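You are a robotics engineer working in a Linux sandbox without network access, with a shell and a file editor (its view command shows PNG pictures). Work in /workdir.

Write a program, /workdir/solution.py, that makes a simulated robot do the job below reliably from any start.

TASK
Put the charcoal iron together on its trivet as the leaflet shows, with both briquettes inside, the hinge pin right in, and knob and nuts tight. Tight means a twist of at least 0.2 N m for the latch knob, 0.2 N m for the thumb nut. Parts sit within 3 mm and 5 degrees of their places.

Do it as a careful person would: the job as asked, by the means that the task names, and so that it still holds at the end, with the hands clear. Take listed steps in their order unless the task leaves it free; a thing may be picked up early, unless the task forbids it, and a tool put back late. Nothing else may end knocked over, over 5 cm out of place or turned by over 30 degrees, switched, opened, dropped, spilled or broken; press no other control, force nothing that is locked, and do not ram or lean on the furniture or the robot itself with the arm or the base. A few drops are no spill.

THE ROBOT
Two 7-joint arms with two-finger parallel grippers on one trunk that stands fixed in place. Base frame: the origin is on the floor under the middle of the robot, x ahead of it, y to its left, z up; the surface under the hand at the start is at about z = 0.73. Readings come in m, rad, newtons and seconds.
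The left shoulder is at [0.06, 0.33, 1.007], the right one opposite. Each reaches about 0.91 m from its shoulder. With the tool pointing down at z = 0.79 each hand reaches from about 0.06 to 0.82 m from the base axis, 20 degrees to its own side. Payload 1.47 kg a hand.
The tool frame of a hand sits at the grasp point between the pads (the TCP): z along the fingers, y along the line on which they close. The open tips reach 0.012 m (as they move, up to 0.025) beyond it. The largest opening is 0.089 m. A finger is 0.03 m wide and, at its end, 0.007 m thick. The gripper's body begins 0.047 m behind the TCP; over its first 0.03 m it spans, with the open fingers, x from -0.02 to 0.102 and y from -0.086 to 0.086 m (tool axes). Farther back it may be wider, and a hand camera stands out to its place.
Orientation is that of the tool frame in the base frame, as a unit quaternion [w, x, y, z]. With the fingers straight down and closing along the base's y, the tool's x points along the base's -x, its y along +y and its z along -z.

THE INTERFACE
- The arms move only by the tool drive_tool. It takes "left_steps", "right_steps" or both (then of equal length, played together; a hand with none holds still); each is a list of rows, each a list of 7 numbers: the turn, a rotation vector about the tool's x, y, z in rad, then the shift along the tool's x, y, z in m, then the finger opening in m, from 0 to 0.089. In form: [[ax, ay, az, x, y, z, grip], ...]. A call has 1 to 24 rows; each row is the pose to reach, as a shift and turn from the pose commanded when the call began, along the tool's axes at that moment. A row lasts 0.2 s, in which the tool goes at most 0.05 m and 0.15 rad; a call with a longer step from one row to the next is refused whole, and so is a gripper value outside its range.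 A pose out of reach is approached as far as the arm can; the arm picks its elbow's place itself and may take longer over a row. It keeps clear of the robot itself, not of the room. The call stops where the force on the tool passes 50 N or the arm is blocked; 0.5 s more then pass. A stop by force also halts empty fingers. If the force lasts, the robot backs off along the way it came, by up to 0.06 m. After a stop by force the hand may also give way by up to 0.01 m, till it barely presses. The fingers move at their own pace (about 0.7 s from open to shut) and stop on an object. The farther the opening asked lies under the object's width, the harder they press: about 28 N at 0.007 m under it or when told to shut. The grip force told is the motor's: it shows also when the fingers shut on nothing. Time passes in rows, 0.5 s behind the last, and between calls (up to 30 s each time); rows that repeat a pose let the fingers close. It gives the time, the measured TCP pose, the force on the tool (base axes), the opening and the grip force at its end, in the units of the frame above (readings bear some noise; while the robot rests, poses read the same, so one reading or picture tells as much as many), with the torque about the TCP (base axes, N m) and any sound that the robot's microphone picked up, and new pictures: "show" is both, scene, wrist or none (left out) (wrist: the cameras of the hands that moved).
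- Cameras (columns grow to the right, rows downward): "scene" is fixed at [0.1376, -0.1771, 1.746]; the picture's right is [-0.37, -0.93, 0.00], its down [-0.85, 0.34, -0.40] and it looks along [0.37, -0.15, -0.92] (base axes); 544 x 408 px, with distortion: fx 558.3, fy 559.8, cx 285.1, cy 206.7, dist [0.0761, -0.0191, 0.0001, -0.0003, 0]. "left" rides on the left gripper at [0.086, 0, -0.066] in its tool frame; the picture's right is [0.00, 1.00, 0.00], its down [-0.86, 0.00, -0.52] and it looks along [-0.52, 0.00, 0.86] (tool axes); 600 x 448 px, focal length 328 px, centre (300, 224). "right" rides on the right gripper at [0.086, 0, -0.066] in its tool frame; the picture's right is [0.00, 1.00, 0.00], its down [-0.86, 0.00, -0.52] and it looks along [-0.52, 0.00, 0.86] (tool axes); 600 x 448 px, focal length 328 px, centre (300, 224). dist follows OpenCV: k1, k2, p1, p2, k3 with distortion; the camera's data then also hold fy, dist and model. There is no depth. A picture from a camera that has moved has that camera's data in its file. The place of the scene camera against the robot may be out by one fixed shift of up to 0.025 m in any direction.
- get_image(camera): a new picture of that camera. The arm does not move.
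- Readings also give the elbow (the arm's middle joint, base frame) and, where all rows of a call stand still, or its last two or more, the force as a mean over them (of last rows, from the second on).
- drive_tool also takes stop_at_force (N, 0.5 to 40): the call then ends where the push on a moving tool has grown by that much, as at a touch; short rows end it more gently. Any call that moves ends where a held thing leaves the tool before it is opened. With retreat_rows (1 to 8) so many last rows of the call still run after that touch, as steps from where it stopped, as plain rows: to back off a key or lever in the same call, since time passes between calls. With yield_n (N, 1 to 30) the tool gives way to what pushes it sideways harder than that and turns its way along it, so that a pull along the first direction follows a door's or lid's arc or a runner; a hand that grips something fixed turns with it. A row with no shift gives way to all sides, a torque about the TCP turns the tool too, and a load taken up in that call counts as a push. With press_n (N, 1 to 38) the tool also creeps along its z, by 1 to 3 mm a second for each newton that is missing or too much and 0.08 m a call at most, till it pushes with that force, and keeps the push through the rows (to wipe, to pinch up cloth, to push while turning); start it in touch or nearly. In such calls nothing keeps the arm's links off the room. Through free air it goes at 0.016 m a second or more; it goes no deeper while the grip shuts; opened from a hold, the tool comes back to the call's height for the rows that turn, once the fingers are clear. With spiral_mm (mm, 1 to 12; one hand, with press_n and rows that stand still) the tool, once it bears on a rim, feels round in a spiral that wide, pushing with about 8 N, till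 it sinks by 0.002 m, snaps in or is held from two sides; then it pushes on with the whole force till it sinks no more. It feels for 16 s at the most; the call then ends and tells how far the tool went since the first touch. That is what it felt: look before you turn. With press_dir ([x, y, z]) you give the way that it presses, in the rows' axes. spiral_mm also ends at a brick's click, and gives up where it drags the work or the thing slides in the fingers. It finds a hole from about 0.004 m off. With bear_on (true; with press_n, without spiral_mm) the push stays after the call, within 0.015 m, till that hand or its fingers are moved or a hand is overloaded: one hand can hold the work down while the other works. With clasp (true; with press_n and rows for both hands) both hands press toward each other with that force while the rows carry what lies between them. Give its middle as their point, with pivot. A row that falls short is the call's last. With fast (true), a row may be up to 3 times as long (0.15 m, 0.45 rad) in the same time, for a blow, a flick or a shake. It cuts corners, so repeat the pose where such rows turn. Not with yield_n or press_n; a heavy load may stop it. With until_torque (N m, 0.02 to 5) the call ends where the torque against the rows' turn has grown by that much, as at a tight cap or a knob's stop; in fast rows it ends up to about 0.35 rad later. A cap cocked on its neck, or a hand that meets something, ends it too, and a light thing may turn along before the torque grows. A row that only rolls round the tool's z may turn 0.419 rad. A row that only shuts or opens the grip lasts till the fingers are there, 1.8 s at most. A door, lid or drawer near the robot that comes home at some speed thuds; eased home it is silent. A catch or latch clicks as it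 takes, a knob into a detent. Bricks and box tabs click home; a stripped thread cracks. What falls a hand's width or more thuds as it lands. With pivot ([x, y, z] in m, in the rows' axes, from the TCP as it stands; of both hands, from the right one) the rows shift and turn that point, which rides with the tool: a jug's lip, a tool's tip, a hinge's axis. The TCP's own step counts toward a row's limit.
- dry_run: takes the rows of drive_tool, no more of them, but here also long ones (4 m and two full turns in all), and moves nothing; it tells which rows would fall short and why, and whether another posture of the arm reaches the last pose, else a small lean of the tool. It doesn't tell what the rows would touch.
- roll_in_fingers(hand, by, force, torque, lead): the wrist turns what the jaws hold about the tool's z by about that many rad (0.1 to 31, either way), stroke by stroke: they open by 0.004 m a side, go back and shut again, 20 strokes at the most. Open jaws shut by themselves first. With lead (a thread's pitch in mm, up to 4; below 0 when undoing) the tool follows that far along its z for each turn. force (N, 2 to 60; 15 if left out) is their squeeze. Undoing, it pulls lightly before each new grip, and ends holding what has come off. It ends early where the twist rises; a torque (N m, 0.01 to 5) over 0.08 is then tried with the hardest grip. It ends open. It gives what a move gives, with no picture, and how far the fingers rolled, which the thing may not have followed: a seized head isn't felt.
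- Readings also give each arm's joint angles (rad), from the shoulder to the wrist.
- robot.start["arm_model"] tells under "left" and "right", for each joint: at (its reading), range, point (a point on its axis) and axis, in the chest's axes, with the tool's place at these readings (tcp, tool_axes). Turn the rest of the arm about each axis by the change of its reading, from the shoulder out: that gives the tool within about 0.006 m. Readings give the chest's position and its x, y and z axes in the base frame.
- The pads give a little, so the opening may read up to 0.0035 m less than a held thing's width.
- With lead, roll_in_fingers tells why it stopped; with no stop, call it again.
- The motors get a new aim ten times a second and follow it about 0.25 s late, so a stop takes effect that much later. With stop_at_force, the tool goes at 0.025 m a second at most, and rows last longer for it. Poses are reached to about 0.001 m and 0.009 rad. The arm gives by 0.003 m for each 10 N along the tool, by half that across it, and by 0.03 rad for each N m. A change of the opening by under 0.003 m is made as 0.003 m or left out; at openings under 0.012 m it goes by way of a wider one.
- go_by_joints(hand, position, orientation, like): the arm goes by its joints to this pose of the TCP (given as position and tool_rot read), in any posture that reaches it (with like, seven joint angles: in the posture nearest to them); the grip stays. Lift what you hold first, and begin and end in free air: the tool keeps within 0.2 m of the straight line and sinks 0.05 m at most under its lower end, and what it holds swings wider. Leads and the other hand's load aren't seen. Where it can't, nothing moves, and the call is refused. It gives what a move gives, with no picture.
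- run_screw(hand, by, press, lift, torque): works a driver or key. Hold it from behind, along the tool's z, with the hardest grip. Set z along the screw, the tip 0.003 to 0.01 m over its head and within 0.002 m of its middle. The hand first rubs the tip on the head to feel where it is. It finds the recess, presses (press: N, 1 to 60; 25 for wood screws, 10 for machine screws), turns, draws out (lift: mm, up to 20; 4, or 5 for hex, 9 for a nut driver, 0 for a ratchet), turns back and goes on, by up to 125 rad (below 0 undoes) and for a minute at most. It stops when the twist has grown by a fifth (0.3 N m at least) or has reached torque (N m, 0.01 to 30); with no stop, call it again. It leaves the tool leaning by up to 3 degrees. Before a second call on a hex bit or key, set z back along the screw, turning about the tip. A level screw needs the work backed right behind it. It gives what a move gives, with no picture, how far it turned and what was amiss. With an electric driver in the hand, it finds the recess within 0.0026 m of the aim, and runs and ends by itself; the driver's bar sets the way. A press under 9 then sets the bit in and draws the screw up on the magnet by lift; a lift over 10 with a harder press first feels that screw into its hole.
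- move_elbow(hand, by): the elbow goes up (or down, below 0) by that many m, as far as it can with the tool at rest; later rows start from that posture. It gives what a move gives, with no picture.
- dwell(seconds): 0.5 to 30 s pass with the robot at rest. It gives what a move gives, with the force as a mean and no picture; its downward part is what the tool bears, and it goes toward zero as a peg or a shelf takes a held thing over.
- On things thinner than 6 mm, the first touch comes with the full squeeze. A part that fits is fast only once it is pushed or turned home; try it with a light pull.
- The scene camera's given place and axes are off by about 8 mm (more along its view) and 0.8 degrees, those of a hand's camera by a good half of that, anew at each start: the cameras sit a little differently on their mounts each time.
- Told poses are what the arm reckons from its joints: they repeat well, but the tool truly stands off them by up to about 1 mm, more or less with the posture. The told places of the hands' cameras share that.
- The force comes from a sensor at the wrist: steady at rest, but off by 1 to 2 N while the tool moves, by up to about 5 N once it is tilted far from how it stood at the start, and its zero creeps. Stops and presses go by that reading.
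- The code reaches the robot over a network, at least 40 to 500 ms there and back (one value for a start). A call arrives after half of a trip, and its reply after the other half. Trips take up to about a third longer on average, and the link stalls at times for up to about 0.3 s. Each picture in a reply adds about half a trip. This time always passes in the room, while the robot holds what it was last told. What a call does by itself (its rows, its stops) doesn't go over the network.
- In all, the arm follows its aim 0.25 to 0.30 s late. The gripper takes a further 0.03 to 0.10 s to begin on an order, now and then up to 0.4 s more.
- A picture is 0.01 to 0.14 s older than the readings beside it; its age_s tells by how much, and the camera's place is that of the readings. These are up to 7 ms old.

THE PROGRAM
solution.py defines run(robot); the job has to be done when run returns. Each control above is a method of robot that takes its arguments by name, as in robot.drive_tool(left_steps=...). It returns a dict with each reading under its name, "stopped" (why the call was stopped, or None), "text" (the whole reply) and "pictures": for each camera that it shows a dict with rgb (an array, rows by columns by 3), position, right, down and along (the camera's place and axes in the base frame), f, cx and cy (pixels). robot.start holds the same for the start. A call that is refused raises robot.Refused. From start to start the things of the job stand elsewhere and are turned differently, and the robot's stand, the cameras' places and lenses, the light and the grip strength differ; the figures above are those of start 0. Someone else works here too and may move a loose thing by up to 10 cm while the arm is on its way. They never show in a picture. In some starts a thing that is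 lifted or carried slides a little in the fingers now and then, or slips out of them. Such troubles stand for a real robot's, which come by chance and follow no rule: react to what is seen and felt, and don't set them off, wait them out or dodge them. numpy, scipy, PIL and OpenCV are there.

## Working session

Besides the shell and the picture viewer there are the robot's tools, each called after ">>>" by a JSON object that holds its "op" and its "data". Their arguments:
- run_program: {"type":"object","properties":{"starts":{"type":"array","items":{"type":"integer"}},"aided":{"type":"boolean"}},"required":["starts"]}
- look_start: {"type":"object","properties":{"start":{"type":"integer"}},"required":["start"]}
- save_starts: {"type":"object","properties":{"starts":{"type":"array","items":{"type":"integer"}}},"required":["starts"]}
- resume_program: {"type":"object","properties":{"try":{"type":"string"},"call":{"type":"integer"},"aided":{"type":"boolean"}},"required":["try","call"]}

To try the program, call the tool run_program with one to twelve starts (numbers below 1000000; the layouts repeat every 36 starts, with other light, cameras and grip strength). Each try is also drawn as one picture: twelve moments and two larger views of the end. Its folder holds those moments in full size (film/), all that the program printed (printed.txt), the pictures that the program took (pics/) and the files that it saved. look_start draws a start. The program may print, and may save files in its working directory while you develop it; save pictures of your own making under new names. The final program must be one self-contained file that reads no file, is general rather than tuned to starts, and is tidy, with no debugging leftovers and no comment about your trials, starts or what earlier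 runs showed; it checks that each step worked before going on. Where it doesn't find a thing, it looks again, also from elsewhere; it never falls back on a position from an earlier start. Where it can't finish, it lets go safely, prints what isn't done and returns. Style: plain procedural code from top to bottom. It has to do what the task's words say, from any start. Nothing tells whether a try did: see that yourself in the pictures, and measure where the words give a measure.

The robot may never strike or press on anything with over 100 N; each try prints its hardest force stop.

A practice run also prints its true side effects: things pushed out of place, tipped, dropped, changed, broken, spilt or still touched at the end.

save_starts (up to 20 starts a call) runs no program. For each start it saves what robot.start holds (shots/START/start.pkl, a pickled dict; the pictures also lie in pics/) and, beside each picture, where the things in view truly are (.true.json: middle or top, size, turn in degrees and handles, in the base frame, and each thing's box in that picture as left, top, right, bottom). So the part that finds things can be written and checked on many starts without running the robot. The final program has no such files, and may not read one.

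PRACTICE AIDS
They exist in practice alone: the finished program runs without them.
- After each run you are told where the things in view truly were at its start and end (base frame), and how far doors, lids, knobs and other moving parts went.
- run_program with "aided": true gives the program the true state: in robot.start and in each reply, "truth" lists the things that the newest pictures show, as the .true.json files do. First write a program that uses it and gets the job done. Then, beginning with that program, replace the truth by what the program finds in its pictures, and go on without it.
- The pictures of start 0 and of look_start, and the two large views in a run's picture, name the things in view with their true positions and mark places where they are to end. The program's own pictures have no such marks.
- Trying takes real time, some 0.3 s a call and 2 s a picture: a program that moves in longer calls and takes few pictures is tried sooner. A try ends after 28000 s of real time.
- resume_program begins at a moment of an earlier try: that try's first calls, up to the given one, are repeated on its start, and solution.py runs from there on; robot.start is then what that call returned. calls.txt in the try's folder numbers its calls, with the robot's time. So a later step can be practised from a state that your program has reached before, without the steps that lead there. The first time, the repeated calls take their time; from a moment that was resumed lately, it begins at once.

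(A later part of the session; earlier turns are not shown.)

```bash
cd /workdir && cat src/4_search.py src/5_motion.py src/6_finding.py
```

```text
# ------------------------------------------------------------------ searching the table

def level_edges(view):
    """Each pixel's edge as if it lay level: its strength times its doubled direction in the room; and where the hand isn't."""
    xx, xy, yy = view['tensor'].transpose(2, 0, 1)
    major = (xx + yy + np.hypot(xx - yy, 2 * xy)) / 2
    strength = np.sqrt(np.maximum(major - 3 * (xx + yy - major), 0))
    angle = np.arctan2(2 * xy, xx - yy) / 2
    rows, columns = np.indices(angle.shape)
    lines = np.dstack([np.cos(angle), np.sin(angle), -columns * np.cos(angle) - rows * np.sin(angle)])
    normals = lines @ view['lens'] @ (view['tool'] @ STATE['mount'])[:2, :3].T
    doubled = 2 * np.arctan2(normals[..., 1], normals[..., 0])
    strength = strength ** 2 / (strength ** 2 + 3 * strength + 6)
    clear = np.ones(angle.shape, np.float32)
    for corners in view['hand']['corners']:
        pixels = pixels_of(view, apply(inverse(STATE['mount']), corners))
        cv2.fillConvexPoly(clear, cv2.convexHull(np.clip(pixels, -5000, 5000).astype(np.int32)), 0)
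    clear = cv2.erode(clear, np.ones((9, 9), np.uint8))
    return np.dstack([strength * np.cos(doubled) * clear, strength * np.sin(doubled) * clear, clear]).astype(np.float32)


def edge_volume(views, edges, low, high, cell):
    """A grid over the table whose levels hold the edges on which the views agree."""
    cameras = [view['lens'] @ inverse(view['tool'] @ STATE['mount'])[:3] for view in views]
    edges = [cv2.GaussianBlur(image, (0, 0), 0.5 * cell) for image in edges]
    return dict(cameras=cameras, edges=edges, low=np.array(low, float), cell=cell, levels={},
                size=tuple(int(n) for n in (np.array(high) - low) / cell))


def volume_level(volume, z):
    if z not in volume['levels']:
        plane = np.array([[volume['cell'], 0, volume['low'][0]], [0, volume['cell'], volume['low'][1]], [0, 0, z], [0, 0, 1]])
        total = sum(cv2.warpPerspective(edges, camera @ plane, volume['size'], flags=cv2.INTER_LINEAR | cv2.WARP_INVERSE_MAP)
                    for camera, edges in zip(volume['cameras'], volume['edges']))
        volume['levels'][z] = [np.pad(total[..., k] / (total[..., 2] + 0.5), 100) for k in (0, 1)]
    return volume['levels'][z]


def template_of(shape, pose):
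    """The nearly level edges that show from above, with their doubled directions, weighted by how often they show."""
    weights = np.zeros(len(shape['points']))
    for eye in apply(inverse(pose) @ moved(*pose[:3, 3]), np.vstack([ring(130, 300, 6), [0, 0, 300]])):
        weights[visible_edges(shape, eye)] += 1
    tangents = shape['tangents'] @ pose[:3, :3].T
    keep = np.random.default_rng(0).permutation(np.flatnonzero((weights > 1) & (abs(tangents[:, 2]) < 0.75)))[:110]
    return apply(pose, shape['points'][keep]), 2 * heading(tangents[keep].T) + 180, weights[keep] / weights[keep].sum()


def likely_poses(volume, name, rests, count, taken):
    """The poses outside the taken outlines where the volume looks most like the part; a rest is a pose and the turns to try."""
    width, height = volume['size']
    best, which, tried = np.zeros((height, width), np.float32), np.zeros((height, width), int), []
    for rest, turns in rests:
        points, doubled, weights = template_of(SHAPES[name], rest)
        for turn in turns:
            score = np.zeros_like(best)
            cells = np.rint(apply(turned(z=turn), points)[:, :2] / volume['cell']).astype(int) + 100
            for (i, j), z, angle, weight in zip(cells, 4 * np.rint(points[:, 2] / 4), np.radians(doubled + 2 * turn), weights):
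                for part, share in zip(volume_level(volume, z), (np.cos(angle), np.sin(angle))):
                    cv2.scaleAdd(part[j:j + height, i:i + width], weight * share, score, score)
            which[score > best] = len(tried)
            best = np.maximum(best, score)
            tried.append(turned(z=turn) @ rest)
    for spots in taken:
        cv2.fillConvexPoly(best, cv2.convexHull(np.int32((spots - volume['low']) / volume['cell'])), 0)
    found = []
    for _ in range(count):
        j, i = np.unravel_index(best.argmax(), best.shape)
        found.append(moved(*(volume['low'] + volume['cell'] * np.array([i, j]))) @ tried[which[j, i]])
        cv2.circle(best, (int(i), int(j)), int(12 / volume['cell']), 0, -1)
    return found


# ------------------------------------------------------------------ moving the arm

UPPER_ARM, FOREARM, WRIST, WRIST_OFFSET = 297.6, 351.2, (0, 0, -247), 76.0
LEAST_REACH, MOST_REACH = 160.0, 645.0


class Setback(Exception):
    """A step went wrong in a way that a fresh try may mend."""


class Impasse(Exception):
    """A step went wrong for good."""


def call(name, **arguments):
    try:
        STATE['reply'] = getattr(STATE['robot'], name)(**arguments)
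    except STATE['robot'].Refused as refusal:
        raise Setback(str(refusal))
    return STATE['reply']


def tool_pose(hand='right'):
    w, x, y, z = STATE['reply'][hand + '_tool_rot']
    return pose_of(1000 * np.array(STATE['reply'][hand + '_position']), Rotation.from_quat([x, y, z, w]).as_rotvec(degrees=True))


def force():
    return np.array(STATE['reply']['right_contact_force'], float)


def twist():
    return STATE['reply']['right_ft_torque'][2]


def opening():
    return 1000 * STATE['reply']['right_grip_width']


def pointing_down(position, yaw, lean=0.0):
    """A tool pose with the camera on the side opposite to yaw; lean swings the fingers toward yaw."""
    return moved(*position) @ turned(z=yaw) @ turned(y=180 - lean)


def yaw_of(tool):
    return heading(tool[:3, 1]) - 90


def between(start, goal, share):
    pose = pose_of(turn=share * turn_of(goal @ inverse(start))) @ start
    pose[:3, 3] = start[:3, 3] + share * (goal[:3, 3] - start[:3, 3])
    return pose


def row_of(change, width):
    return [float(value) for value in (*np.radians(turn_of(change)), *change[:3, 3] / 1000, np.clip(width, 0, 89) / 1000)]


def track(aim, anchored):
    """Keep the estimate of the commanded pose, from which all rows count, in step with the readings."""
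    error = inverse(aim) @ tool_pose()
    astray = length(error[:3, 3]) > 1.5 or length(turn_of(error)) > 0.9
    STATE['aim'] = between(aim, tool_pose(), 1.0 if STATE['reply']['stopped'] else 0.0 if anchored else 1.0 if astray else 0.25)


def drive(poses, widths=None, anchored=False, **options):
    """Go through the poses, one row each; tells whether a stop that was asked for ended the move.

    anchored says that the fingers hold something fixed, which draws the tool off its commanded pose.
    """
    rows = list(zip(poses, widths or [STATE['width']] * len(poses)))
    for first in range(0, len(rows), 20):
        part = rows[first:first + 20]
        reply = call('drive_tool', right_steps=[row_of(inverse(STATE['aim']) @ pose, width) for pose, width in part], **options)
        STATE['width'] = part[-1][1]
        track(part[-1][0], anchored)
        if STATE['held'] and opening() < 0.5 * GRIPS[STATE['held']['name']]['width']:
            STATE['held'].update(lost=True, pose=tool_pose() @ STATE['hold'])
            STATE['held'] = None
            raise Setback('it slipped out of the fingers')
        if reply['stopped']:
            if 'stop_at_force' in options or 'until_torque' in options:
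                return True
            raise Setback(reply['stopped'])
    return False


def line(start, goal, step):
    count = int(max(length(goal[:3, 3] - start[:3, 3]) / step, length(turn_of(goal @ inverse(start))) / 8.2)) + 1
    return [between(start, goal, k / count) for k in range(1, count + 1)]


def move(goal, step=30.0, rest=1, **options):
    return drive(line(STATE['aim'], goal, step) + [goal] * rest, **options)


def shift(by, **options):
    return move(moved(*by) @ STATE['aim'], **options)


def feel(goal, limit, step=5.0):
    """Go toward the pose till something pushes back twice at one spot; returns how far short of it the tool is."""
    short = np.inf
    while move(goal, step=step, stop_at_force=limit):
        before, short = short, length(goal[:3, 3] - tool_pose()[:3, 3])
        if before - short < 0.8:
            return short
    short = length(goal[:3, 3] - tool_pose()[:3, 3])
    return short if short > 4 else 0.0


def set_grip(width):
    drive([STATE['aim']] * 3, [width] * 3)
    return opening()


def rolls(pose, angle, step=21.0):
    count = int(np.ceil(abs(angle) / step))
    return [pose @ turned(z=angle * k / count) for k in range(1, count + 1)]


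def reach_of(tool):
    """The way from the shoulder to the arm's last bend, which lies behind the hand and off its axis."""
    toward = unit(apply(inverse(tool), STATE['shoulder']) * (1, 1, 0))
    return apply(tool, WRIST + WRIST_OFFSET * toward) - STATE['shoulder']


def wrist_roll(tool):
    """Degrees by which the last joint stands off the middle of its range."""
    return wrap(yaw_of(tool) - heading(apply(tool, WRIST) - STATE['shoulder']) - 180)


def take_view():
    """A picture of the hand camera with the arm at rest."""
    drive([STATE['aim']], show='wrist')
    view = view_of(STATE['reply']['pictures']['right'], tool_pose(), opening())
    view['blockers'] = [(SHAPES[STATE['held']['name']], tool_pose() @ STATE['hold'])] if STATE['held'] else []
    return view


def begin(robot):
    shoulder = 1000 * (np.array(robot.start['chest position']) + robot.start['arm_model']['right']['point'][0])
    STATE.update(robot=robot, reply=robot.start, shoulder=shoulder, mount=GIVEN_MOUNT, width=89.0, held=None, things=[],
                 table=730.0, side=-600.0, area=None, clarity=0.8)
    STATE['aim'] = tool_pose()


# ------------------------------------------------------------------ finding the parts

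# For each kind: how many there are, the turn after which it looks the same, and the tilts in which it may also lie.
PROPPED = [(x, y, 0) for x in (-24, -12, 0, 12, 24) for y in (-18, -9, 0, 9, 18) if 0 < abs(x) / 12 + abs(y) / 9 < 3]
ON_ITS_SIDE = (0, 90, 0)
KINDS = {
    'body': (1, 360, []),
    'board': (1, 360, []),
    'lid': (1, 360, PROPPED + [(side * tilt, 0, 0) for tilt in (45, 100, 116) for side in (1, -1)]),
    'grate': (1, 360, PROPPED + [(side * tilt, 0, 0) for tilt in (45, 120, 136) for side in (1, -1)] + [(0, 150, 0), (0, -150, 0)]),
    'handle': (1, 180, [(0, 9, 0), (0, 20, 0), (20, 0, 0), (90, 0, 0)]),
    'briquette': (2, 60, [(0, 20, 0), (0, 70, 0), ON_ITS_SIDE]),
    'pillar': (2, 1, [(0, 72, 0), ON_ITS_SIDE]),
    'knob': (1, 60, [(0, 25, 0), (0, 62, 0), ON_ITS_SIDE, (0, 118, 0)]),
    'pin': (1, 360, [(0, -14, 0), (0, 14, 0)]),
    'nut': (2, 1, [(0, 25, 0), (0, 50, 0), ON_ITS_SIDE, (0, 155, 0), (0, 180, 0)]),
}
PERCHES = {'body': (12, 69), 'grate': (11,), 'lid': (LID_TOP,), 'handle': (26,)}
WORKSPACE = (180, -760), (880, 200)
TRIVET_TOP, BOARD_TOP, FOUND = 17.0, 8.0, 0.43


def thing_named(name):
    return next(thing for thing in STATE['things'] if thing['name'] == name)


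def radius_of(name):
    return length(SHAPES[name]['points'] - middle_of(name, np.eye(4))).max()


def floors_for(name):
    return [STATE['table'] + rise for rise in ([TRIVET_TOP] if name == 'body' else [0] if radius_of(name) > 75 else [0, BOARD_TOP])]


def resting(name, tilt, floor):
    """The pose of a part that lies so tilted on a floor, with its middle over the origin."""
    points = apply(turned(*tilt), SHAPES[name]['points'])
    return moved(*-points.mean(axis=0)[:2], floor - min(points[:, 2].min(), 0)) @ turned(*tilt)


def shows(view, name, pose):
    return in_frame(view, pixels_of(view, middle_of(name, in_camera(view, pose))), -30)


def refined(name, pose, views, doubt=1.5):
    """Fit a part freely and as standing level on a floor; the level fit holds unless the free one is clearly better."""
    views = [view for view in views if shows(view, name, pose)]
    if not views:
        return pose, 0.0
    sway = min(120 / radius_of(name), 6) if tilt_of(pose) < 1 else 5
    pose = fit(name, pose, views, (doubt, doubt, 2, sway, sway, 1.5 * doubt + sway))
    score = support(name, pose, views)
    middle = middle_of(name, pose)
    level = min((moved(*middle[:2]) @ turned(z=heading(pose[:3, 0])) @ resting(name, (0, 0, 0), floor) for floor in floors_for(name)),
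                key=lambda level: abs(middle_of(name, level)[2] - middle[2]))
    if tilt_of(pose) < min(360 / radius_of(name), 18) and abs(middle_of(name, level)[2] - middle[2]) < 4:
        level = fit(name, level, views, (0.7, 0.7, 0.2, 0.01, 0.01, 0.5 * sway), sweeps=(0.7,))
        if support(name, level, views) > 0.85 * score:
            pose = level
    if KINDS[name][1] == 1 and 10 < tilt_of(pose) < 170:
        pose = pose @ turned(z=heading(-pose[2, :2]))
    sunken = name != 'body' and apply(pose, SHAPES[name]['points'])[:, 2].min() < STATE['table'] - 3
    return pose, score * (0.5 if sunken or not colour_suits(name, pose, views) else 1.0)


def candidates(name, views, volumes, tilt, floors, taken=()):
    count, period, _ = KINDS[name]
    volume = volumes[int(radius_of(name) > 50)]
    step = np.degrees(2 * volume['cell'] / radius_of(name))
    rests = [(resting(name, tilt, floor), np.arange(0, 360 if tilt[1] % 180 or tilt[0] else period, step)) for floor in floors]
    fits = [refined(name, pose, views) for pose in likely_poses(volume, name, rests, count + (2 if any(tilt) else 4), taken)]
    return [dict(name=name, pose=pose, score=score) for pose, score in fits]


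def points_of(thing):
    return apply(thing['pose'], SHAPES[thing['name']]['points'])


def overlap(one, other):
    """Whether much of one thing would lie inside the other."""
    points = apply(inverse(other['pose']), points_of(one))
    return (distance_to(SHAPES[other['name']], (2 * points + points.mean(axis=0)) / 3) < 0).mean() > 0.2


def known():
    return [thing for thing in STATE['things'] if not thing.get('lost') and thing is not STATE['held']]


def lacking(name):
    return KINDS[name][0] - sum(thing['name'] == name and not thing.get('lost') for thing in STATE['things'])


def block_views(views):
    """Let the large things hide from the views what lies behind them."""
    large = [(SHAPES[thing['name']], thing['pose']) for thing in known() if thing['name'] in ('body', 'lid')]
    return [dict(view, blockers=view['blockers'] + large) for view in views]


def adopt(found, least):
    """Add the best of the things found to those known, as far as they are lacking and there is room for them."""
    for thing in sorted(found, key=lambda thing: -thing['score']):
        if lacking(thing['name']) and thing['score'] > least * STATE['clarity'] and not any(overlap(thing, other) for other in known()):
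            lost = [other for other in STATE['things'] if other.get('lost') and other['name'] == thing['name']]
            if lost:
                lost[0].update(thing, lost=False)
            else:
                STATE['things'].append(thing)


def find_lacking(views, volumes, names, any_way, floors=None):
    """Search for the lacking things of these kinds, standing upright or lying in any way, on the table or on other floors."""
    taken = [] if floors else [points_of(thing)[:, :2] for thing in known() if thing['name'] not in ('board', 'trivet')]
    found = [thing for name in names if lacking(name) for tilt in [(0, 0, 0)] + KINDS[name][2] * any_way
             for thing in candidates(name, block_views(views), volumes, tilt, floors or floors_for(name), taken)]
    adopt(found, FOUND if any_way else FOUND + 0.15)


def find_anywhere(views):
    """Check the loose parts against the views, then search the table and the tops of things for those that are lacking."""
    for thing in known():
        showing = [view for view in views if shows(view, thing['name'], thing['pose'])]
        if thing['name'] in GRIPS and not thing.get('placed') and len(showing) > 2:
            pose, score = refined(thing['name'], thing['pose'], block_views(showing))
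            thing.update(dict(lost=True) if score < 0.55 * thing['score'] else dict(pose=pose))
    find_lacking(views, volumes_for(views, *WORKSPACE), GRIPS, True)
    for thing in known():
        if thing['name'] in PERCHES and any(map(lacking, GRIPS)):
            spots = points_of(thing)[:, :2]
            floors = [thing['pose'][2, 3] + rise for rise in PERCHES[thing['name']]]
            find_lacking(views, volumes_for(views, spots.min(axis=0) - 50, spots.max(axis=0) + 50), GRIPS, True, floors)


def volumes_for(views, low, high):
    edges = [level_edges(view) for view in views]
    return [edge_volume(views, edges, low, high, cell) for cell in (1.5, 3.0)]


def table_side(volume, beyond):
    """The y of the table's right edge: the first long line along x past the things on it."""
    lines = -volume_level(volume, STATE['table'])[0][100:-100, 100:-100].mean(axis=1)
    ys = volume['low'][1] + volume['cell'] * np.arange(len(lines))
    peaks = (lines > np.roll(lines, 1)) & (lines >= np.roll(lines, -1)) & (lines > 0.6 * lines[ys < beyond].max()) & (ys < beyond)
    return ys[peaks].max()


def find_body(views):
    STATE['table colour'] = np.median(np.vstack([view['rgb'][:280:4, ::4].reshape(-1, 3) for view in views]), axis=0)
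    floors = STATE['table'] + TRIVET_TOP + np.arange(-16, 17, 8)
    adopt(candidates('body', views, volumes_for(views, *WORKSPACE), (0, 0, 0), floors), FOUND)


def take_stock(views):
    """Learn the table and what lies on it round the iron's body."""
    body = thing_named('body')
    STATE.update(table=body['pose'][2, 3] - TRIVET_TOP, clarity=min(body['score'], 1.0))
    STATE['things'].append(dict(name='trivet', pose=body['pose']))
    volumes = volumes_for(views, *WORKSPACE)
    for names, any_way in ((list(KINDS)[:5], False), (GRIPS, False), (GRIPS, True)):
        find_lacking(views, volumes, names, any_way)
    STATE['area'] = cv2.convexHull(np.float32(np.vstack([points_of(thing) for thing in known()])[:, :2]))
    STATE['side'] = table_side(volumes[0], min(points_of(thing)[:, 1].mean() for thing in known()) - 8)
```

```bash
cd /workdir && cat src/7_paths.py
```

```text
# ------------------------------------------------------------------ getting about

OVERHANG, WRIST_ROOM, ELBOW_ROOM, MAP_CELL = 7.0, 66.0, 155.0, 5
HOME, USUAL_POSTURE = (420, -130, 1060), [0.5, 0.0, 0.0, 1.5, 0.0, 1.5, 0.0]


@functools.cache
def hand_hull(shut, wide):
    """The room that the hand takes while its fingers close from one opening to another."""
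    tip, inner, outer = finger_reach(shut), shut / 2, wide / 2
    links = [block((-19, 19), (inner, outer + out), [tip - back]) for back, out in ((85, 42), (58, 34), (32, 16))]
    knuckle = [block((-7, 7), (inner, y), [z]) for y, z in ((50, -95), (51 + 0.45 * wide, -35 - 0.25 * wide), (outer + 26, tip - 50))]
    finger = [block((-16, 16), (inner, outer + 7), (tip - 37, tip)), block((-8, 8), (inner, outer + 14), (tip - 45, tip - 10)),
              np.vstack(links), np.vstack(knuckle)]
    stalk = np.vstack([block((25, 50), (-9, 9), [-150]), block((74, 98), (-9, 9), [-76])])
    return shape_of([apply(turned(z=side), piece) for side in (0, 180) for piece in finger]
                    + [block((-20, 20), (-55, 55), (-77, -47)), block((-38, 38), (-55, 55), (-150, -77)),
                       lathe([(48, -290), (48, -150)], 8), block((72, 109), (-13, 13), (-92, -50)), stalk], 7)


def wall_gap(tool, hull):
    """How far the hand and the forearm keep from the wall that stands beside the table."""
    return min(apply(tool, hull['points'])[:, 1].min() + OVERHANG, apply(tool, WRIST)[1] - WRIST_ROOM) - STATE['side']


def elbow_gap(tool):
    """How far the elbow keeps from the wall when it stands in the plane of the shoulder and the tool's axis."""
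    reach = reach_of(tool)
    along = np.clip((UPPER_ARM ** 2 - FOREARM ** 2 + reach @ reach) / (2 * length(reach)), -UPPER_ARM, UPPER_ARM)
    lift = np.cross(unit(reach), np.cross(unit(reach), tool[:3, 2]))
    elbow = STATE['shoulder'] + along * unit(reach) + np.sqrt(UPPER_ARM ** 2 - along ** 2) * unit(lift)
    return elbow[1] - ELBOW_ROOM - STATE['side'] if lift[2] > 0.25 else -np.inf


def crowding(pose, shape, ignored=()):
    """A cost for how near a shape comes to the things known; endless where it would touch one."""
    gaps = []
    for thing in known():
        if all(thing is not other for other in ignored) and length(middle_of(thing['name'], thing['pose']) - pose[:3, 3]) < 330:
            other, relative = SHAPES[thing['name']], inverse(thing['pose']) @ pose
            gaps += [distance_to(other, apply(relative, shape['points'])).min(),
                     distance_to(shape, apply(inverse(relative), other['points'])).min()]
    return np.inf if min(gaps, default=1) < 1 else (np.maximum(7 - np.array(gaps), 0) ** 2).sum() / 20


def strain(tool, hull):
    """A cost for an awkward tool pose, endless where it can't be taken; the camera should stay over ground that is known."""
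    reach, roll, tilt, elbow = length(reach_of(tool)), abs(wrist_roll(tool)), 180 - tilt_of(tool), elbow_gap(tool)
    if not LEAST_REACH < reach < MOST_REACH or roll > 158 or tilt > 63 or elbow < 0:
        return np.inf
    if wall_gap(tool, hull) < 0 or apply(tool, hull['points'])[:, 2].min() < STATE['table'] + 1:
        return np.inf
    astray = -cv2.pointPolygonTest(STATE['area'], tuple(apply(tool, (102, 0, -66))[:2]), True)
    nearly = np.maximum([(reach - MOST_REACH + 21) / 8, (LEAST_REACH + 40 - reach) / 20, (40 - elbow) / 20, 0.015 * astray], 0)
    return nearly.sum() + (roll / 130) ** 4 + 0.02 * tilt


def cheapest(options, further):
    """Of (cost, option) pairs, the option that is cheapest once its further cost is added; None if none will do."""
    least, best = np.inf, None
    for cost, option in sorted(options, key=lambda pair: pair[0]):
        if cost >= least:
            break
        cost += further(option)
        if cost < least:
            least, best = cost, option
    return best


def within_bounds(tool, margin=0.0):
    """The pose, shifted as far as the arm's reach and the wall demand."""
    inward = unit((STATE['shoulder'] - tool[:3, 3]) * (1, 1, 0))
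    for _ in range(200):
        reach = length(reach_of(tool))
        if LEAST_REACH <= reach <= MOST_REACH:
            break
        tool = moved(*inward * np.sign(reach - LEAST_REACH)) @ tool
    return moved(y=max(margin - wall_gap(tool, hand_hull(0, round(max(opening(), STATE['width'])))), 0)) @ tool


def ground():
    """A map of the height to keep: clear of the things known, and of any loose part wherever it may stand."""
    low, high = np.array(WORKSPACE)
    floor = STATE['table'] + (ROD_TOP if loose('lid') or lacking('lid') else 80)
    heights = np.full((high - low)[::-1] // MAP_CELL, floor, np.float32)
    pieces = [apply(thing['pose'], corners) for thing in STATE['things'] if thing is not STATE['held'] for corners in SHAPES[thing['name']]['corners']]
    for corners in sorted(pieces, key=lambda corners: corners[:, 2].max()):
        cv2.fillConvexPoly(heights, cv2.convexHull(np.int32((corners[:, :2] - low) / MAP_CELL)), float(max(corners[:, 2].max(), floor)))
    return cv2.dilate(heights, cv2.getStructuringElement(cv2.MORPH_ELLIPSE, (11, 11))) + 15


def least_height(tool, heights):
    """The lowest z at which the hand and what it holds pass over the map."""
    points = hand_hull(0, round(max(opening(), STATE['width'])))['points']
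    if STATE['held']:
        points = np.vstack([points, apply(STATE['hold'], SHAPES[STATE['held']['name']]['points'])])
    points = apply(tool, points)
    columns, rows = np.clip((points[:, :2] - WORKSPACE[0]) // MAP_CELL, 0, np.array(heights.shape[::-1]) - 1).astype(int).T
    return tool[2, 3] + (heights[rows, columns] - points[:, 2]).max()


def aloft(tool):
    return moved(z=max(least_height(tool, ground()) - tool[2, 3], 0)) @ tool


def sweep(start, goal):
    """Poses on a straight line along which the wrist rolls the way that its range allows."""
    swing = wrap(heading(apply(goal, WRIST) - STATE['shoulder']) - heading(apply(start, WRIST) - STATE['shoulder']))
    swing += wrist_roll(goal) - wrist_roll(start)
    unswung = moved(*goal[:3, 3]) @ turned(z=-swing) @ pose_of(turn=turn_of(goal))
    angle = abs(swing) + length(turn_of(unswung @ inverse(start)))
    shares = np.linspace(0, 1, int(max(length(goal[:3, 3] - start[:3, 3]) / 22, angle / 8)) + 2)
    poses = [between(start, unswung, share) for share in shares]
    for share, pose in zip(shares, poses):
        pose[:3, :3] = turned(z=swing * share)[:3, :3] @ pose[:3, :3]
    return [within_bounds(pose, 6) for pose in poses]


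def elbow_swing():
    """How far the elbow stands out to the right of the upright plane through shoulder and wrist."""
    outward = unit(np.cross(apply(tool_pose(), WRIST) - STATE['shoulder'], UP))
    return (1000 * np.array(STATE['reply']['right_elbow']) - STATE['shoulder']) @ outward


def mind_elbow():
    """Lift the elbow if it has swung out near the wall; returns how many rows it is safe to go."""
    def room():
        return 1000 * STATE['reply']['right_elbow'][1] - STATE['side'] - ELBOW_ROOM

    if elbow_swing() > (40 if room() < 40 else 100):
        call('move_elbow', hand='right', by=0.2)
        track(STATE['aim'], False)
    return int(np.clip(room() / 16, 2, 20 if tilt_of(tool_pose()) > 145 else 5))


def wrist_flipped():
    """Whether the wrist has turned over, as it may after the tool has lain in line with the forearm."""
    return abs(STATE['reply']['right_joint angles'][4]) > 1.75 and tilt_of(tool_pose()) > 145


def restore_posture():
    """Take the arm back to its usual posture, high up and far from the wall."""
    shift((HOME[2] - STATE['aim'][2, 3]) * UP)
    shift(HOME - STATE['aim'][:3, 3])
    call('go_by_joints', hand='right', position=[value / 1000 for value in HOME], orientation=[0.0, 1.0, 0.0, 0.0], like=USUAL_POSTURE)
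    STATE['aim'] = tool_pose()


def way_over(goal, width):
    """Rows that rise over what stands between and end above the pose; the fingers take the opening once they have risen."""
    before, STATE['width'] = STATE['width'], width
    poses, heights = sweep(STATE['aim'], goal), ground()
    least = [least_height(pose, heights) for pose in poses]
    zs = [max(pose[2, 3], *least[max(k - 1, 0):k + 2]) for k, pose in enumerate(poses)]
    way = [moved(z=min(max(zs[:k + 1]), max(zs[k:])) - pose[2, 3]) @ pose for k, pose in enumerate(poses)]
    STATE['width'] = before
    return ([(pose, before) for pose in line(STATE['aim'], way[0], 30)]
            + [(within_bounds(pose, 6), width) for start, end in zip(way, way[1:]) for pose in line(start, end, 30)])


def travel(goal, width=None):
    """Go to the pose over the top of everything, then come down to it ready to stop at a touch."""
    width = STATE['width'] if width is None else width
    rows, restored = way_over(goal, width), False
    while rows:
        count = mind_elbow()
        part, rows = [(pose, rows[0][1]) for pose in line(STATE['aim'], rows[0][0], 45)] + rows[1:count], rows[count:]
        drive(*zip(*part))
        if wrist_flipped() and not restored:
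            restore_posture()
            rows, restored = way_over(goal, width), True
    goal = within_bounds(goal, 6)
    if STATE['aim'][2, 3] > goal[2, 3] + 1 and feel(goal, 7):
        shift(30 * UP)
        raise Setback('the hand met something on its way down')


def park_left_arm():
    change = inverse(tool_pose('left')) @ moved(350, 350, 1100) @ pose_of(turn=turn_of(tool_pose('left')))
    call('drive_tool', left_steps=[row_of(between(np.eye(4), change, k / 16), 89) for k in range(1, 17)])


def scan(xs, ys):
    """Pictures from over a grid of places, at changing finger openings; straight down where that doesn't fold the arm."""
    views = []
    for row, y in enumerate(ys):
        for x in xs[::(-1) ** row]:
            travel(pointing_down((x, y, STATE['table'] + 240), 180, -min((x - 300) / 4, 31)), (89, 60, 30)[len(views) % 3])
            views.append(take_view())
    return views


def survey():
    """Calibrate the camera and find the iron's body and the parts round it."""
    park_left_arm()
    views = scan((360, 460, 600), (-460, -290, -120, 50))
    calibrate_mount(views)
    find_body(views)
    if lacking('body'):
        views += scan((390, 530), (-30, -200, -380))
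        find_body(views)
    if lacking('body'):
        raise Setback("the iron's body isn't to be seen")
    near = []
    for yaw in (270, 180, 90):
        travel(pointing_down(apply(thing_named('body')['pose'], (88, 0, 183)), yaw), 40)
        near.append(take_view())
    calibrate_mount(views + near, known(), sweeps=())
    take_stock(views)
    if any(map(lacking, GRIPS)):
        search()


def search():
    """Look for the lacking parts round where they were last, then over the whole table from two other grids."""
    x, y, _ = middle_of('body', thing_named('body')['pose'])
    grids = [(x + np.array([-120, -10, 110]) + dx, y + np.array([-220, -70, 80, 230]) + dy) for dx, dy in ((0, 0), (-45, 70))]
    for thing in [thing for thing in STATE['things'] if thing.get('lost')][:1]:
        grids.insert(0, (thing['pose'][0, 3] + np.array([-100, 10]), thing['pose'][1, 3] + np.array([-80, 0, 80])))
    views = []
    for xs, ys in grids:
        views = views[-6:] + scan(fitted_into(xs, 350, x + 130), fitted_into(ys, STATE['side'] + 110, y + 300))
        find_anywhere(views)
        if not any(map(lacking, GRIPS)):
            return


def fitted_into(values, low, high):
    return np.linspace(min(max(values[0], low), high - 80), max(min(values[-1], high), low + 80), len(values))


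def loose(name):
    return [thing for thing in known() if thing['name'] == name and not thing.get('placed')]
```

```bash
cd /workdir && cat src/8_grips.py
```

```text
# ------------------------------------------------------------------ taking parts up and setting them down

# at: the spot between the pads; flank: another one, for a part that has fallen over; depths: how far the tips may go past it;
# wide: the opening on the way to it; turns and leans: of the tool against the part, with which it can go straight into its place;
# spare: turns that only do for setting it down; rolls: sideways tilts that the closing pads undo; skews: those that stay;
# sway: the tilt from which it rights itself when let go; weight: in N, where that matters.
GRIPS = {
    'grate': dict(at=(-6.6, 0, 36), flank=(-6.6, 33, 8), depths=(10, 8, 6, 3), width=5, wide=24,
                  turns=(0, 180), leans=(-26, 10), rolls=(7, 14), weight=4),
    'briquette': dict(at=(0, 0, 28), depths=(7, 5, 3), width=34, wide=50,
                      turns=range(30, 360, 60), leans=(-5, 5), spare=range(0, 360, 60), sway=14),
    'lid': dict(at=(75.9, 0, 21), flank=(75.9, 33, 5), depths=(7, 5, 3), width=11, wide=30,
                turns=(0, 180), leans=(-17, 9), rolls=(6, 12), weight=8),
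    'pin': dict(at=(-21, 0, 0), depths=(5.5, 3.5, 1.5), width=17, wide=34,
                turns=(180,), leans=(-5, 5), spare=(0,), rolls=(15,), sway=7),
    'knob': dict(at=(0, 0, 10), depths=(7, 5, 3), width=24, wide=40,
                 turns=range(30, 360, 60), leans=(-3.5, 3.5), spare=range(0, 360, 60), sway=14),
    'pillar': dict(at=(0, 0, 46), depths=(10, 8, 6, 3), width=17, wide=34, turns=range(0, 360, 15), leans=(-26, 26)),
    'handle': dict(at=(0, 0, 13), flank=(0, 0, 13), depths=(6, 4, 2, 0.5, -1.5), width=28, wide=36,
                   turns=(0, 180), leans=(-17, 17), rolls=(9,), skews=(17, 24, 29)),
    'nut': dict(at=(0, 0, 9), depths=(6, 4, 2, 0), width=26, wide=40, turns=range(0, 360, 15), leans=(-3.5, 3.5), sway=14),
}
LEANS = [0] + [side * lean for lean in (8, 16, 25, 35, 45, 60, 75, 90, 125, 135, 145) for side in (-1, 1)]


def ready_to_place(name, hold):
    """Whether a part that lies so in the fingers can go into its place without a new grip."""
    grip = GRIPS[name]
    lean = -np.degrees(np.arctan2(hold[0, 2], -hold[2, 2]))
    square = any(abs(wrap(yaw_of(inverse(hold)) - turn)) < 8 for turn in grip['turns'])
    return square and grip['leans'][0] <= lean <= grip['leans'][1] and abs(hold[1, 2]) < 0.1 and abs(apply(hold, grip['at'])[0]) < 4.5


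def landing(name, hold):
    """How a part that is so held can be left on the table, upright or else on its side.

    Returns a cost, the pose in which to let it go and the pose in which it will come to rest.
    """
    grip, options, closing = GRIPS[name], [(np.inf, None, None)], hold[1, :3]
    if abs(closing[2]) > 0.8:
        tilts, most_drop = [(0 * closing, np.array([off, 0, 0])) for off in (-44, -37, -30, 30, 37, 44)], 9
    else:
        sides, sway = (0, 90, -90) if ON_ITS_SIDE in KINDS[name][2] else (0,), grip.get('sway', 0)
        tilts, most_drop = [(side * closing, off * closing) for side in sides for off in range(-sway, sway + 1, 7)], 4
    for side, off in tilts:
        pose = resting(name, side + off, STATE['table'])
        tool = pose @ inverse(hold)
        drop = max(STATE['table'] + 2 - apply(tool, hand_hull(grip['width'], grip['wide'])['points'])[:, 2].min(), 0)
        if tilt_of(tool) > 118 and drop < most_drop:
            foot = min(apply(pose, SHAPES[name]['points']), key=lambda point: point[2])
            middle = middle_of(name, moved(*foot) @ turned(*-off) @ moved(*-foot) @ pose)
            cost = length(side) / 9 + 0.1 * length(off) + 0.5 * drop + 0.02 * (180 - tilt_of(tool))
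            options.append((cost, moved(z=drop) @ pose, moved(*middle[:2]) @ resting(name, side, STATE['table'])))
    return min(options, key=lambda option: option[0])


def spun_like(name, pose, model):
    """Of the poses in which the part looks the same, the one nearest to the model pose."""
    period = KINDS[name][1]
    return pose @ turned(z=period * round(heading((inverse(pose) @ model)[:3, 0]) / period))


def grip_options(thing, tried):
    """The grips that point more down than sideways and lead somewhere, as (cost, tool pose, hold)."""
    name, grip, options = thing['name'], GRIPS[thing['name']], []
    flips = [np.eye(4)] + [moved(z=2 * middle_of(name, np.eye(4))[2]) @ turned(x=180)] * (name in ('pillar', 'briquette', 'handle'))
    rolls = [(0, 0)] + [(side * roll, 0) for roll in grip.get('rolls', ()) for side in (1, -1)]
    rolls += [(0, side * skew) for skew in grip.get('skews', ()) for side in (1, -1)]
    offsets = [(0.4 * (grip['depths'][0] - depth) + 0.1 * abs(aside), aside, moved(aside, 0, depth - finger_reach(grip['width'])))
               for depth in grip['depths'] for aside in (0, -6, 6, -11, 11)]
    sites = [moved(*grip['at'])] + [moved(*np.multiply(grip['flank'], (1, side, 1))) @ turned(x=-90 * side) for side in (1, -1) if 'flank' in grip]
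    for site, lean, turn, (roll, skew) in itertools.product(sites, LEANS, (*grip['turns'], *grip.get('spare', ())), rolls):
        held = site @ pointing_down((0, 0, 0), turn, lean) @ turned(x=skew)
        for frame in [thing['pose'] @ flip @ held @ turned(x=roll) for flip in flips]:
            if frame[2, 2] < -0.45:
                ready, detour = ready_to_place(name, inverse(held)), 5 + landing(name, inverse(held @ moved(z=-finger_reach(0))))[0]
                failures = sum(length(turn_of(frame @ inverse(other))) < 25 for other in tried)
                options += [(cost + 0.06 * abs(lean) + 0.2 * abs(roll + skew) + 4 * failures + (0 if ready and not aside else detour),
                             frame @ offset, inverse(held @ offset)) for cost, aside, offset in offsets]
    return options


def access(tool, hull, thing):
    """A cost for bringing the hand down along its axis to this pose at a part."""
    cost = (strain(tool, hull) + strain(tool @ moved(z=-90), hull)) / 2
    for back in (0, 40, 90):
        cost += crowding(tool @ moved(z=-back), hull, [thing]) if cost < np.inf else 0
    return cost


def plan_grip(thing, tried):
    """The best grip: the tool's pose, its opening on the way and the part's pose in it once it is held."""
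    def further(plan):
        cost = access(plan['tool'], hand_hull(grip['width'], plan['wide']), thing)
        return cost if cost == np.inf or ready_to_place(thing['name'], plan['hold']) else cost + landing(thing['name'], plan['hold'])[0]

    grip = GRIPS[thing['name']]
    return cheapest([(cost + extra, dict(tool=tool, wide=wide, hold=hold)) for cost, tool, hold in grip_options(thing, tried)
                     for extra, wide in ((0, grip['wide']), (4, grip['width'] + 7))], further)


def plan_shove(thing, tried):
    """The best way to push a part that can't be gripped into the open with shut fingers: the tool's pose and its shift."""
    def further(plan):
        tool = plan['tool']
        cost = access(tool, hull, thing)
        for share in (0.4, 0.7, 1.0):
            onward = moved(*share * plan['shove'])
            cost += strain(onward @ tool, hull) / 3 + crowding(onward @ tool, hull, [thing]) if cost < np.inf else 0
            cost += crowding(moved(z=2) @ onward @ thing['pose'], SHAPES[thing['name']], [thing]) / 10 if cost < np.inf else 0
        return cost

    hull, points, options = hand_hull(0, 0), points_of(thing), []
    middle, floor = points.mean(axis=0), max(points[:, 2].min(), STATE['table'])
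    others = np.vstack([points_of(other) for other in known() if other is not thing and other['name'] != 'board'])
    for angle, distance in itertools.product(range(0, 360, 20), (35, 60, 90)):
        way, across = turned(z=angle)[:3, :2].T
        room = min(length((others - middle - distance * way)[:, :2]).min() - radius_of(thing['name']),
                   middle[1] + distance * way[1] - STATE['side'] - 50)
        for turn, lean, roll, aside in itertools.product((90, 180, 270), (0, -20, 20, -40, 40), (0, -18, 18, -33, 33), (0, -9, 9)):
            tool = pointing_down(middle + aside * across, angle + turn, lean) @ turned(x=roll) @ moved(z=-finger_reach(0))
            hand = apply(tool, hull['points'])
            tips = hand[hand[:, 2] < hand[:, 2].min() + np.ptp(points[:, 2])]
            tool = moved(*((points @ way).min() - (tips @ way).max() - 4) * way + (floor + 3 - hand[:, 2].min()) * UP) @ tool
            failures = sum(length(turn_of(tool @ inverse(other))) < 25 for other in tried)
            cost = 0.3 * max(45 - room, 0) + 0.02 * distance + 0.04 * (abs(lean) + abs(roll)) + 0.1 * abs(aside) + 4 * failures
            options += [(cost, dict(tool=tool, wide=0, shove=distance * way))] * bool(room > 10 and floor < STATE['table'] + 12)
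    return cheapest(options, further)


def sight(thing, views):
    """Fit a loose part afresh; it counts as lost if the newest picture doesn't show it there."""
    name, views = thing['name'], block_views(views)
    pose, _ = refined(name, thing['pose'], views, 2.5)
    if support(name, pose, views[-1:]) < 0.3 * thing['score'] or not colour_suits(name, pose, views[-1:]):
        thing.update(lost=True, tried=[])
        raise Setback("it isn't where it was")
    thing['pose'] = spun_like(name, pose, thing['pose'])


def approach(thing):
    """Bring the fingers down at a part, looking at it on the way; returns the plan that they follow."""
    tried, views = thing.get('tried', []), []
    for _ in range(3):
        plan = plan_grip(thing, tried) or plan_shove(thing, tried)
        if not plan:
            thing.update(lost=True, tried=[])
            raise Setback('there is no way to get at it')
        in_part, thing['tried'] = inverse(thing['pose']) @ plan['tool'], tried + [plan['tool']]
        lookouts = [aloft(plan['tool'] @ moved(y=side * np.sign(plan['tool'][1, 1] + 1e-6), z=-115)) for side in (50, -50)]
        travel(min(lookouts, key=lambda pose: round(strain(pose, hand_hull(0, plan['wide'])) / 2, 0)), plan['wide'])
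        views.append(take_view())
        sight(thing, views)
        travel(thing['pose'] @ in_part @ moved(z=-90))
        views.append(take_view())
        sight(thing, views)
        change = inverse(plan['tool']) @ thing['pose'] @ in_part
        if length(change[:3, 3]) < 4 and length(turn_of(change)) < 5:
            break
    short = feel(within_bounds(thing['pose'] @ in_part @ moved(z=-40)), 4)
    if not short:
        views.append(take_view())
        sight(thing, views)
        move(within_bounds(thing['pose'] @ in_part @ moved(z=-32)))
        short = feel(thing['pose'] @ in_part, 3, 3)
    if short > 3:
        back_off(45)
        raise Setback('the hand met something')
    if short:
        back_off(1)
    return dict(plan, tool=thing['pose'] @ in_part)


def push_clear(thing, plan):
    gone = 1 - feel(moved(*plan['shove']) @ STATE['aim'], 4, 3) / length(plan['shove'])
    shift(-4 * unit(plan['shove']))
    back_off(45)
    thing.update(lost=True, pose=moved(*gone * plan['shove']) @ thing['pose'])


def pick_up(thing, plan):
    grip = GRIPS[thing['name']]
    if 0.35 < abs(plan['hold'][1, 2]) < 0.6:
        feel(STATE['aim'] @ moved(z=3), 2, 0.6)
    error = (inverse(tool_pose()) @ plan['tool'])[:3, 3]
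    if not -4 < set_grip(0) - grip['width'] < 6.5:
        let_go(plan['wide'], 45)
        raise Setback("the fingers didn't close on it")
    hold = moved(error[0], 0, error[2]) @ plan['hold']
    STATE.update(held=thing, hold=hold, gripped=hold)
    thing['tried'] = []
    if feel(within_bounds(moved(z=20) @ STATE['aim']), 6 + grip.get('weight', 0)):
        let_go(plan['wide'], 45)
        raise Setback("it doesn't lift")


def back_off(distance):
    move(within_bounds(STATE['aim'] @ moved(z=-distance)), step=15)


def let_go(width, distance):
    if STATE['held']:
        STATE['held']['pose'] = tool_pose() @ STATE['hold']
    STATE['held'] = None
    set_grip(width)
    back_off(distance)


def measure_hold(views):
    """See how the held part lies in the fingers, and return by how much that has changed.

    The part is taken to have slid only if the pictures clearly say so.
    """
    name, views = STATE['held']['name'], [dict(view, tool=np.eye(4), blockers=()) for view in views]
    firm = fit(name, STATE['gripped'], views, (0.6, 0.15, 0.15, 0.05, 0.25, 0.15))
    slid = max((fit(name, STATE['hold'], views, (2 * k, 0.2, 2 * k, 0.1, 4 * k, 0.3)) for k in (1, 2.5)),
               key=lambda hold: support(name, hold, views))
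    if support(name, slid, views) > 1.12 * support(name, firm, views) + 0.03:
        STATE['gripped'] = firm = slid
    change, STATE['hold'] = apply(firm, SHAPES[name]['points']) - apply(STATE['hold'], SHAPES[name]['points']), firm
    return length(change).max()


def set_down():
    """Leave the held part on a free spot of the table, upright if it can be."""
    part, name = STATE['held'], STATE['held']['name']
    hull, area = hand_hull(GRIPS[name]['width'], GRIPS[name]['wide']), STATE['area'][:, 0]
    others, options = np.vstack([points_of(thing)[:, :2] for thing in known()]), []
    _, release, rest = landing(name, STATE['hold'])
    if release is None:
        raise Setback("it can't be set down")
    for x, y in itertools.product(*(np.arange(low, high, 25) for low, high in zip(area.min(axis=0), area.max(axis=0)))):
        room = length(others - (x, y)).min() - radius_of(name) * (0.6 if name in ('lid', 'grate') else 1)
        inside, spot = cv2.pointPolygonTest(STATE['area'], (x, y), True), [(x, y, STATE['table'] + 4)]
        if room > 12 and inside > 10 and all(distance_to(SHAPES[thing['name']], apply(inverse(thing['pose']), spot)) > 0 for thing in known()):
            cost = 0.05 * max(60 - room, 0) + 0.05 * max(50 - inside, 0) + 0.002 * length(STATE['aim'][:2, 3] - (x, y))
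            cost += 0.02 * max(abs(length(STATE['shoulder'][:2] - (x, y)) - 470) - 110, 0)
            options += [(cost, moved(x, y) @ turned(z=turn)) for turn in range(0, 360, 30)]

    def further(place):
        tool = place @ release @ inverse(STATE['hold'])
        righting = pointing_down(middle_of(name, place @ rest) + 10 * UP, heading((place @ rest)[:3, 2]), -45) @ moved(z=-22)
        regrip = righting if tilt_of(rest) > 45 else tool
        cost = (strain(tool, hull) + strain(regrip, hull) + strain(regrip @ moved(z=-90), hull)) / 3 + max(50 - wall_gap(tool, hull), 0) / 10
        for pose in (tool, tool @ moved(z=-45), moved(z=40) @ tool, regrip):
            cost += crowding(pose, hull) if cost < np.inf else 0
        return cost + crowding(place @ release, SHAPES[name]) if cost < np.inf else cost

    place = cheapest(options, further)
    if place is None:
        raise Setback('there is no room to set it down')
    tool = place @ release @ inverse(STATE['hold'])
    travel(moved(z=12) @ tool)
    feel(moved(z=-6) @ tool, 2, 1)
    shift(0.5 * UP)
    let_go(GRIPS[name]['wide'], 45)
    part['pose'] = place @ rest


def fetch(name):
    """Get a part of this kind into the fingers, lying so that it can go into its place."""
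    for _ in range(6):
        if not STATE['held']:
            if lacking(name):
                search()
            if not loose(name):
                raise Setback("it isn't to be seen")
            thing = min(loose(name), key=lambda thing: len(thing.get('tried', ())))
            plan = approach(thing)
            if 'shove' in plan:
                push_clear(thing, plan)
                continue
            pick_up(thing, plan)
        measure_hold([take_view()])
        if ready_to_place(name, STATE['hold']):
            return
        set_down()
    raise Setback("it won't lie straight in the fingers")
```

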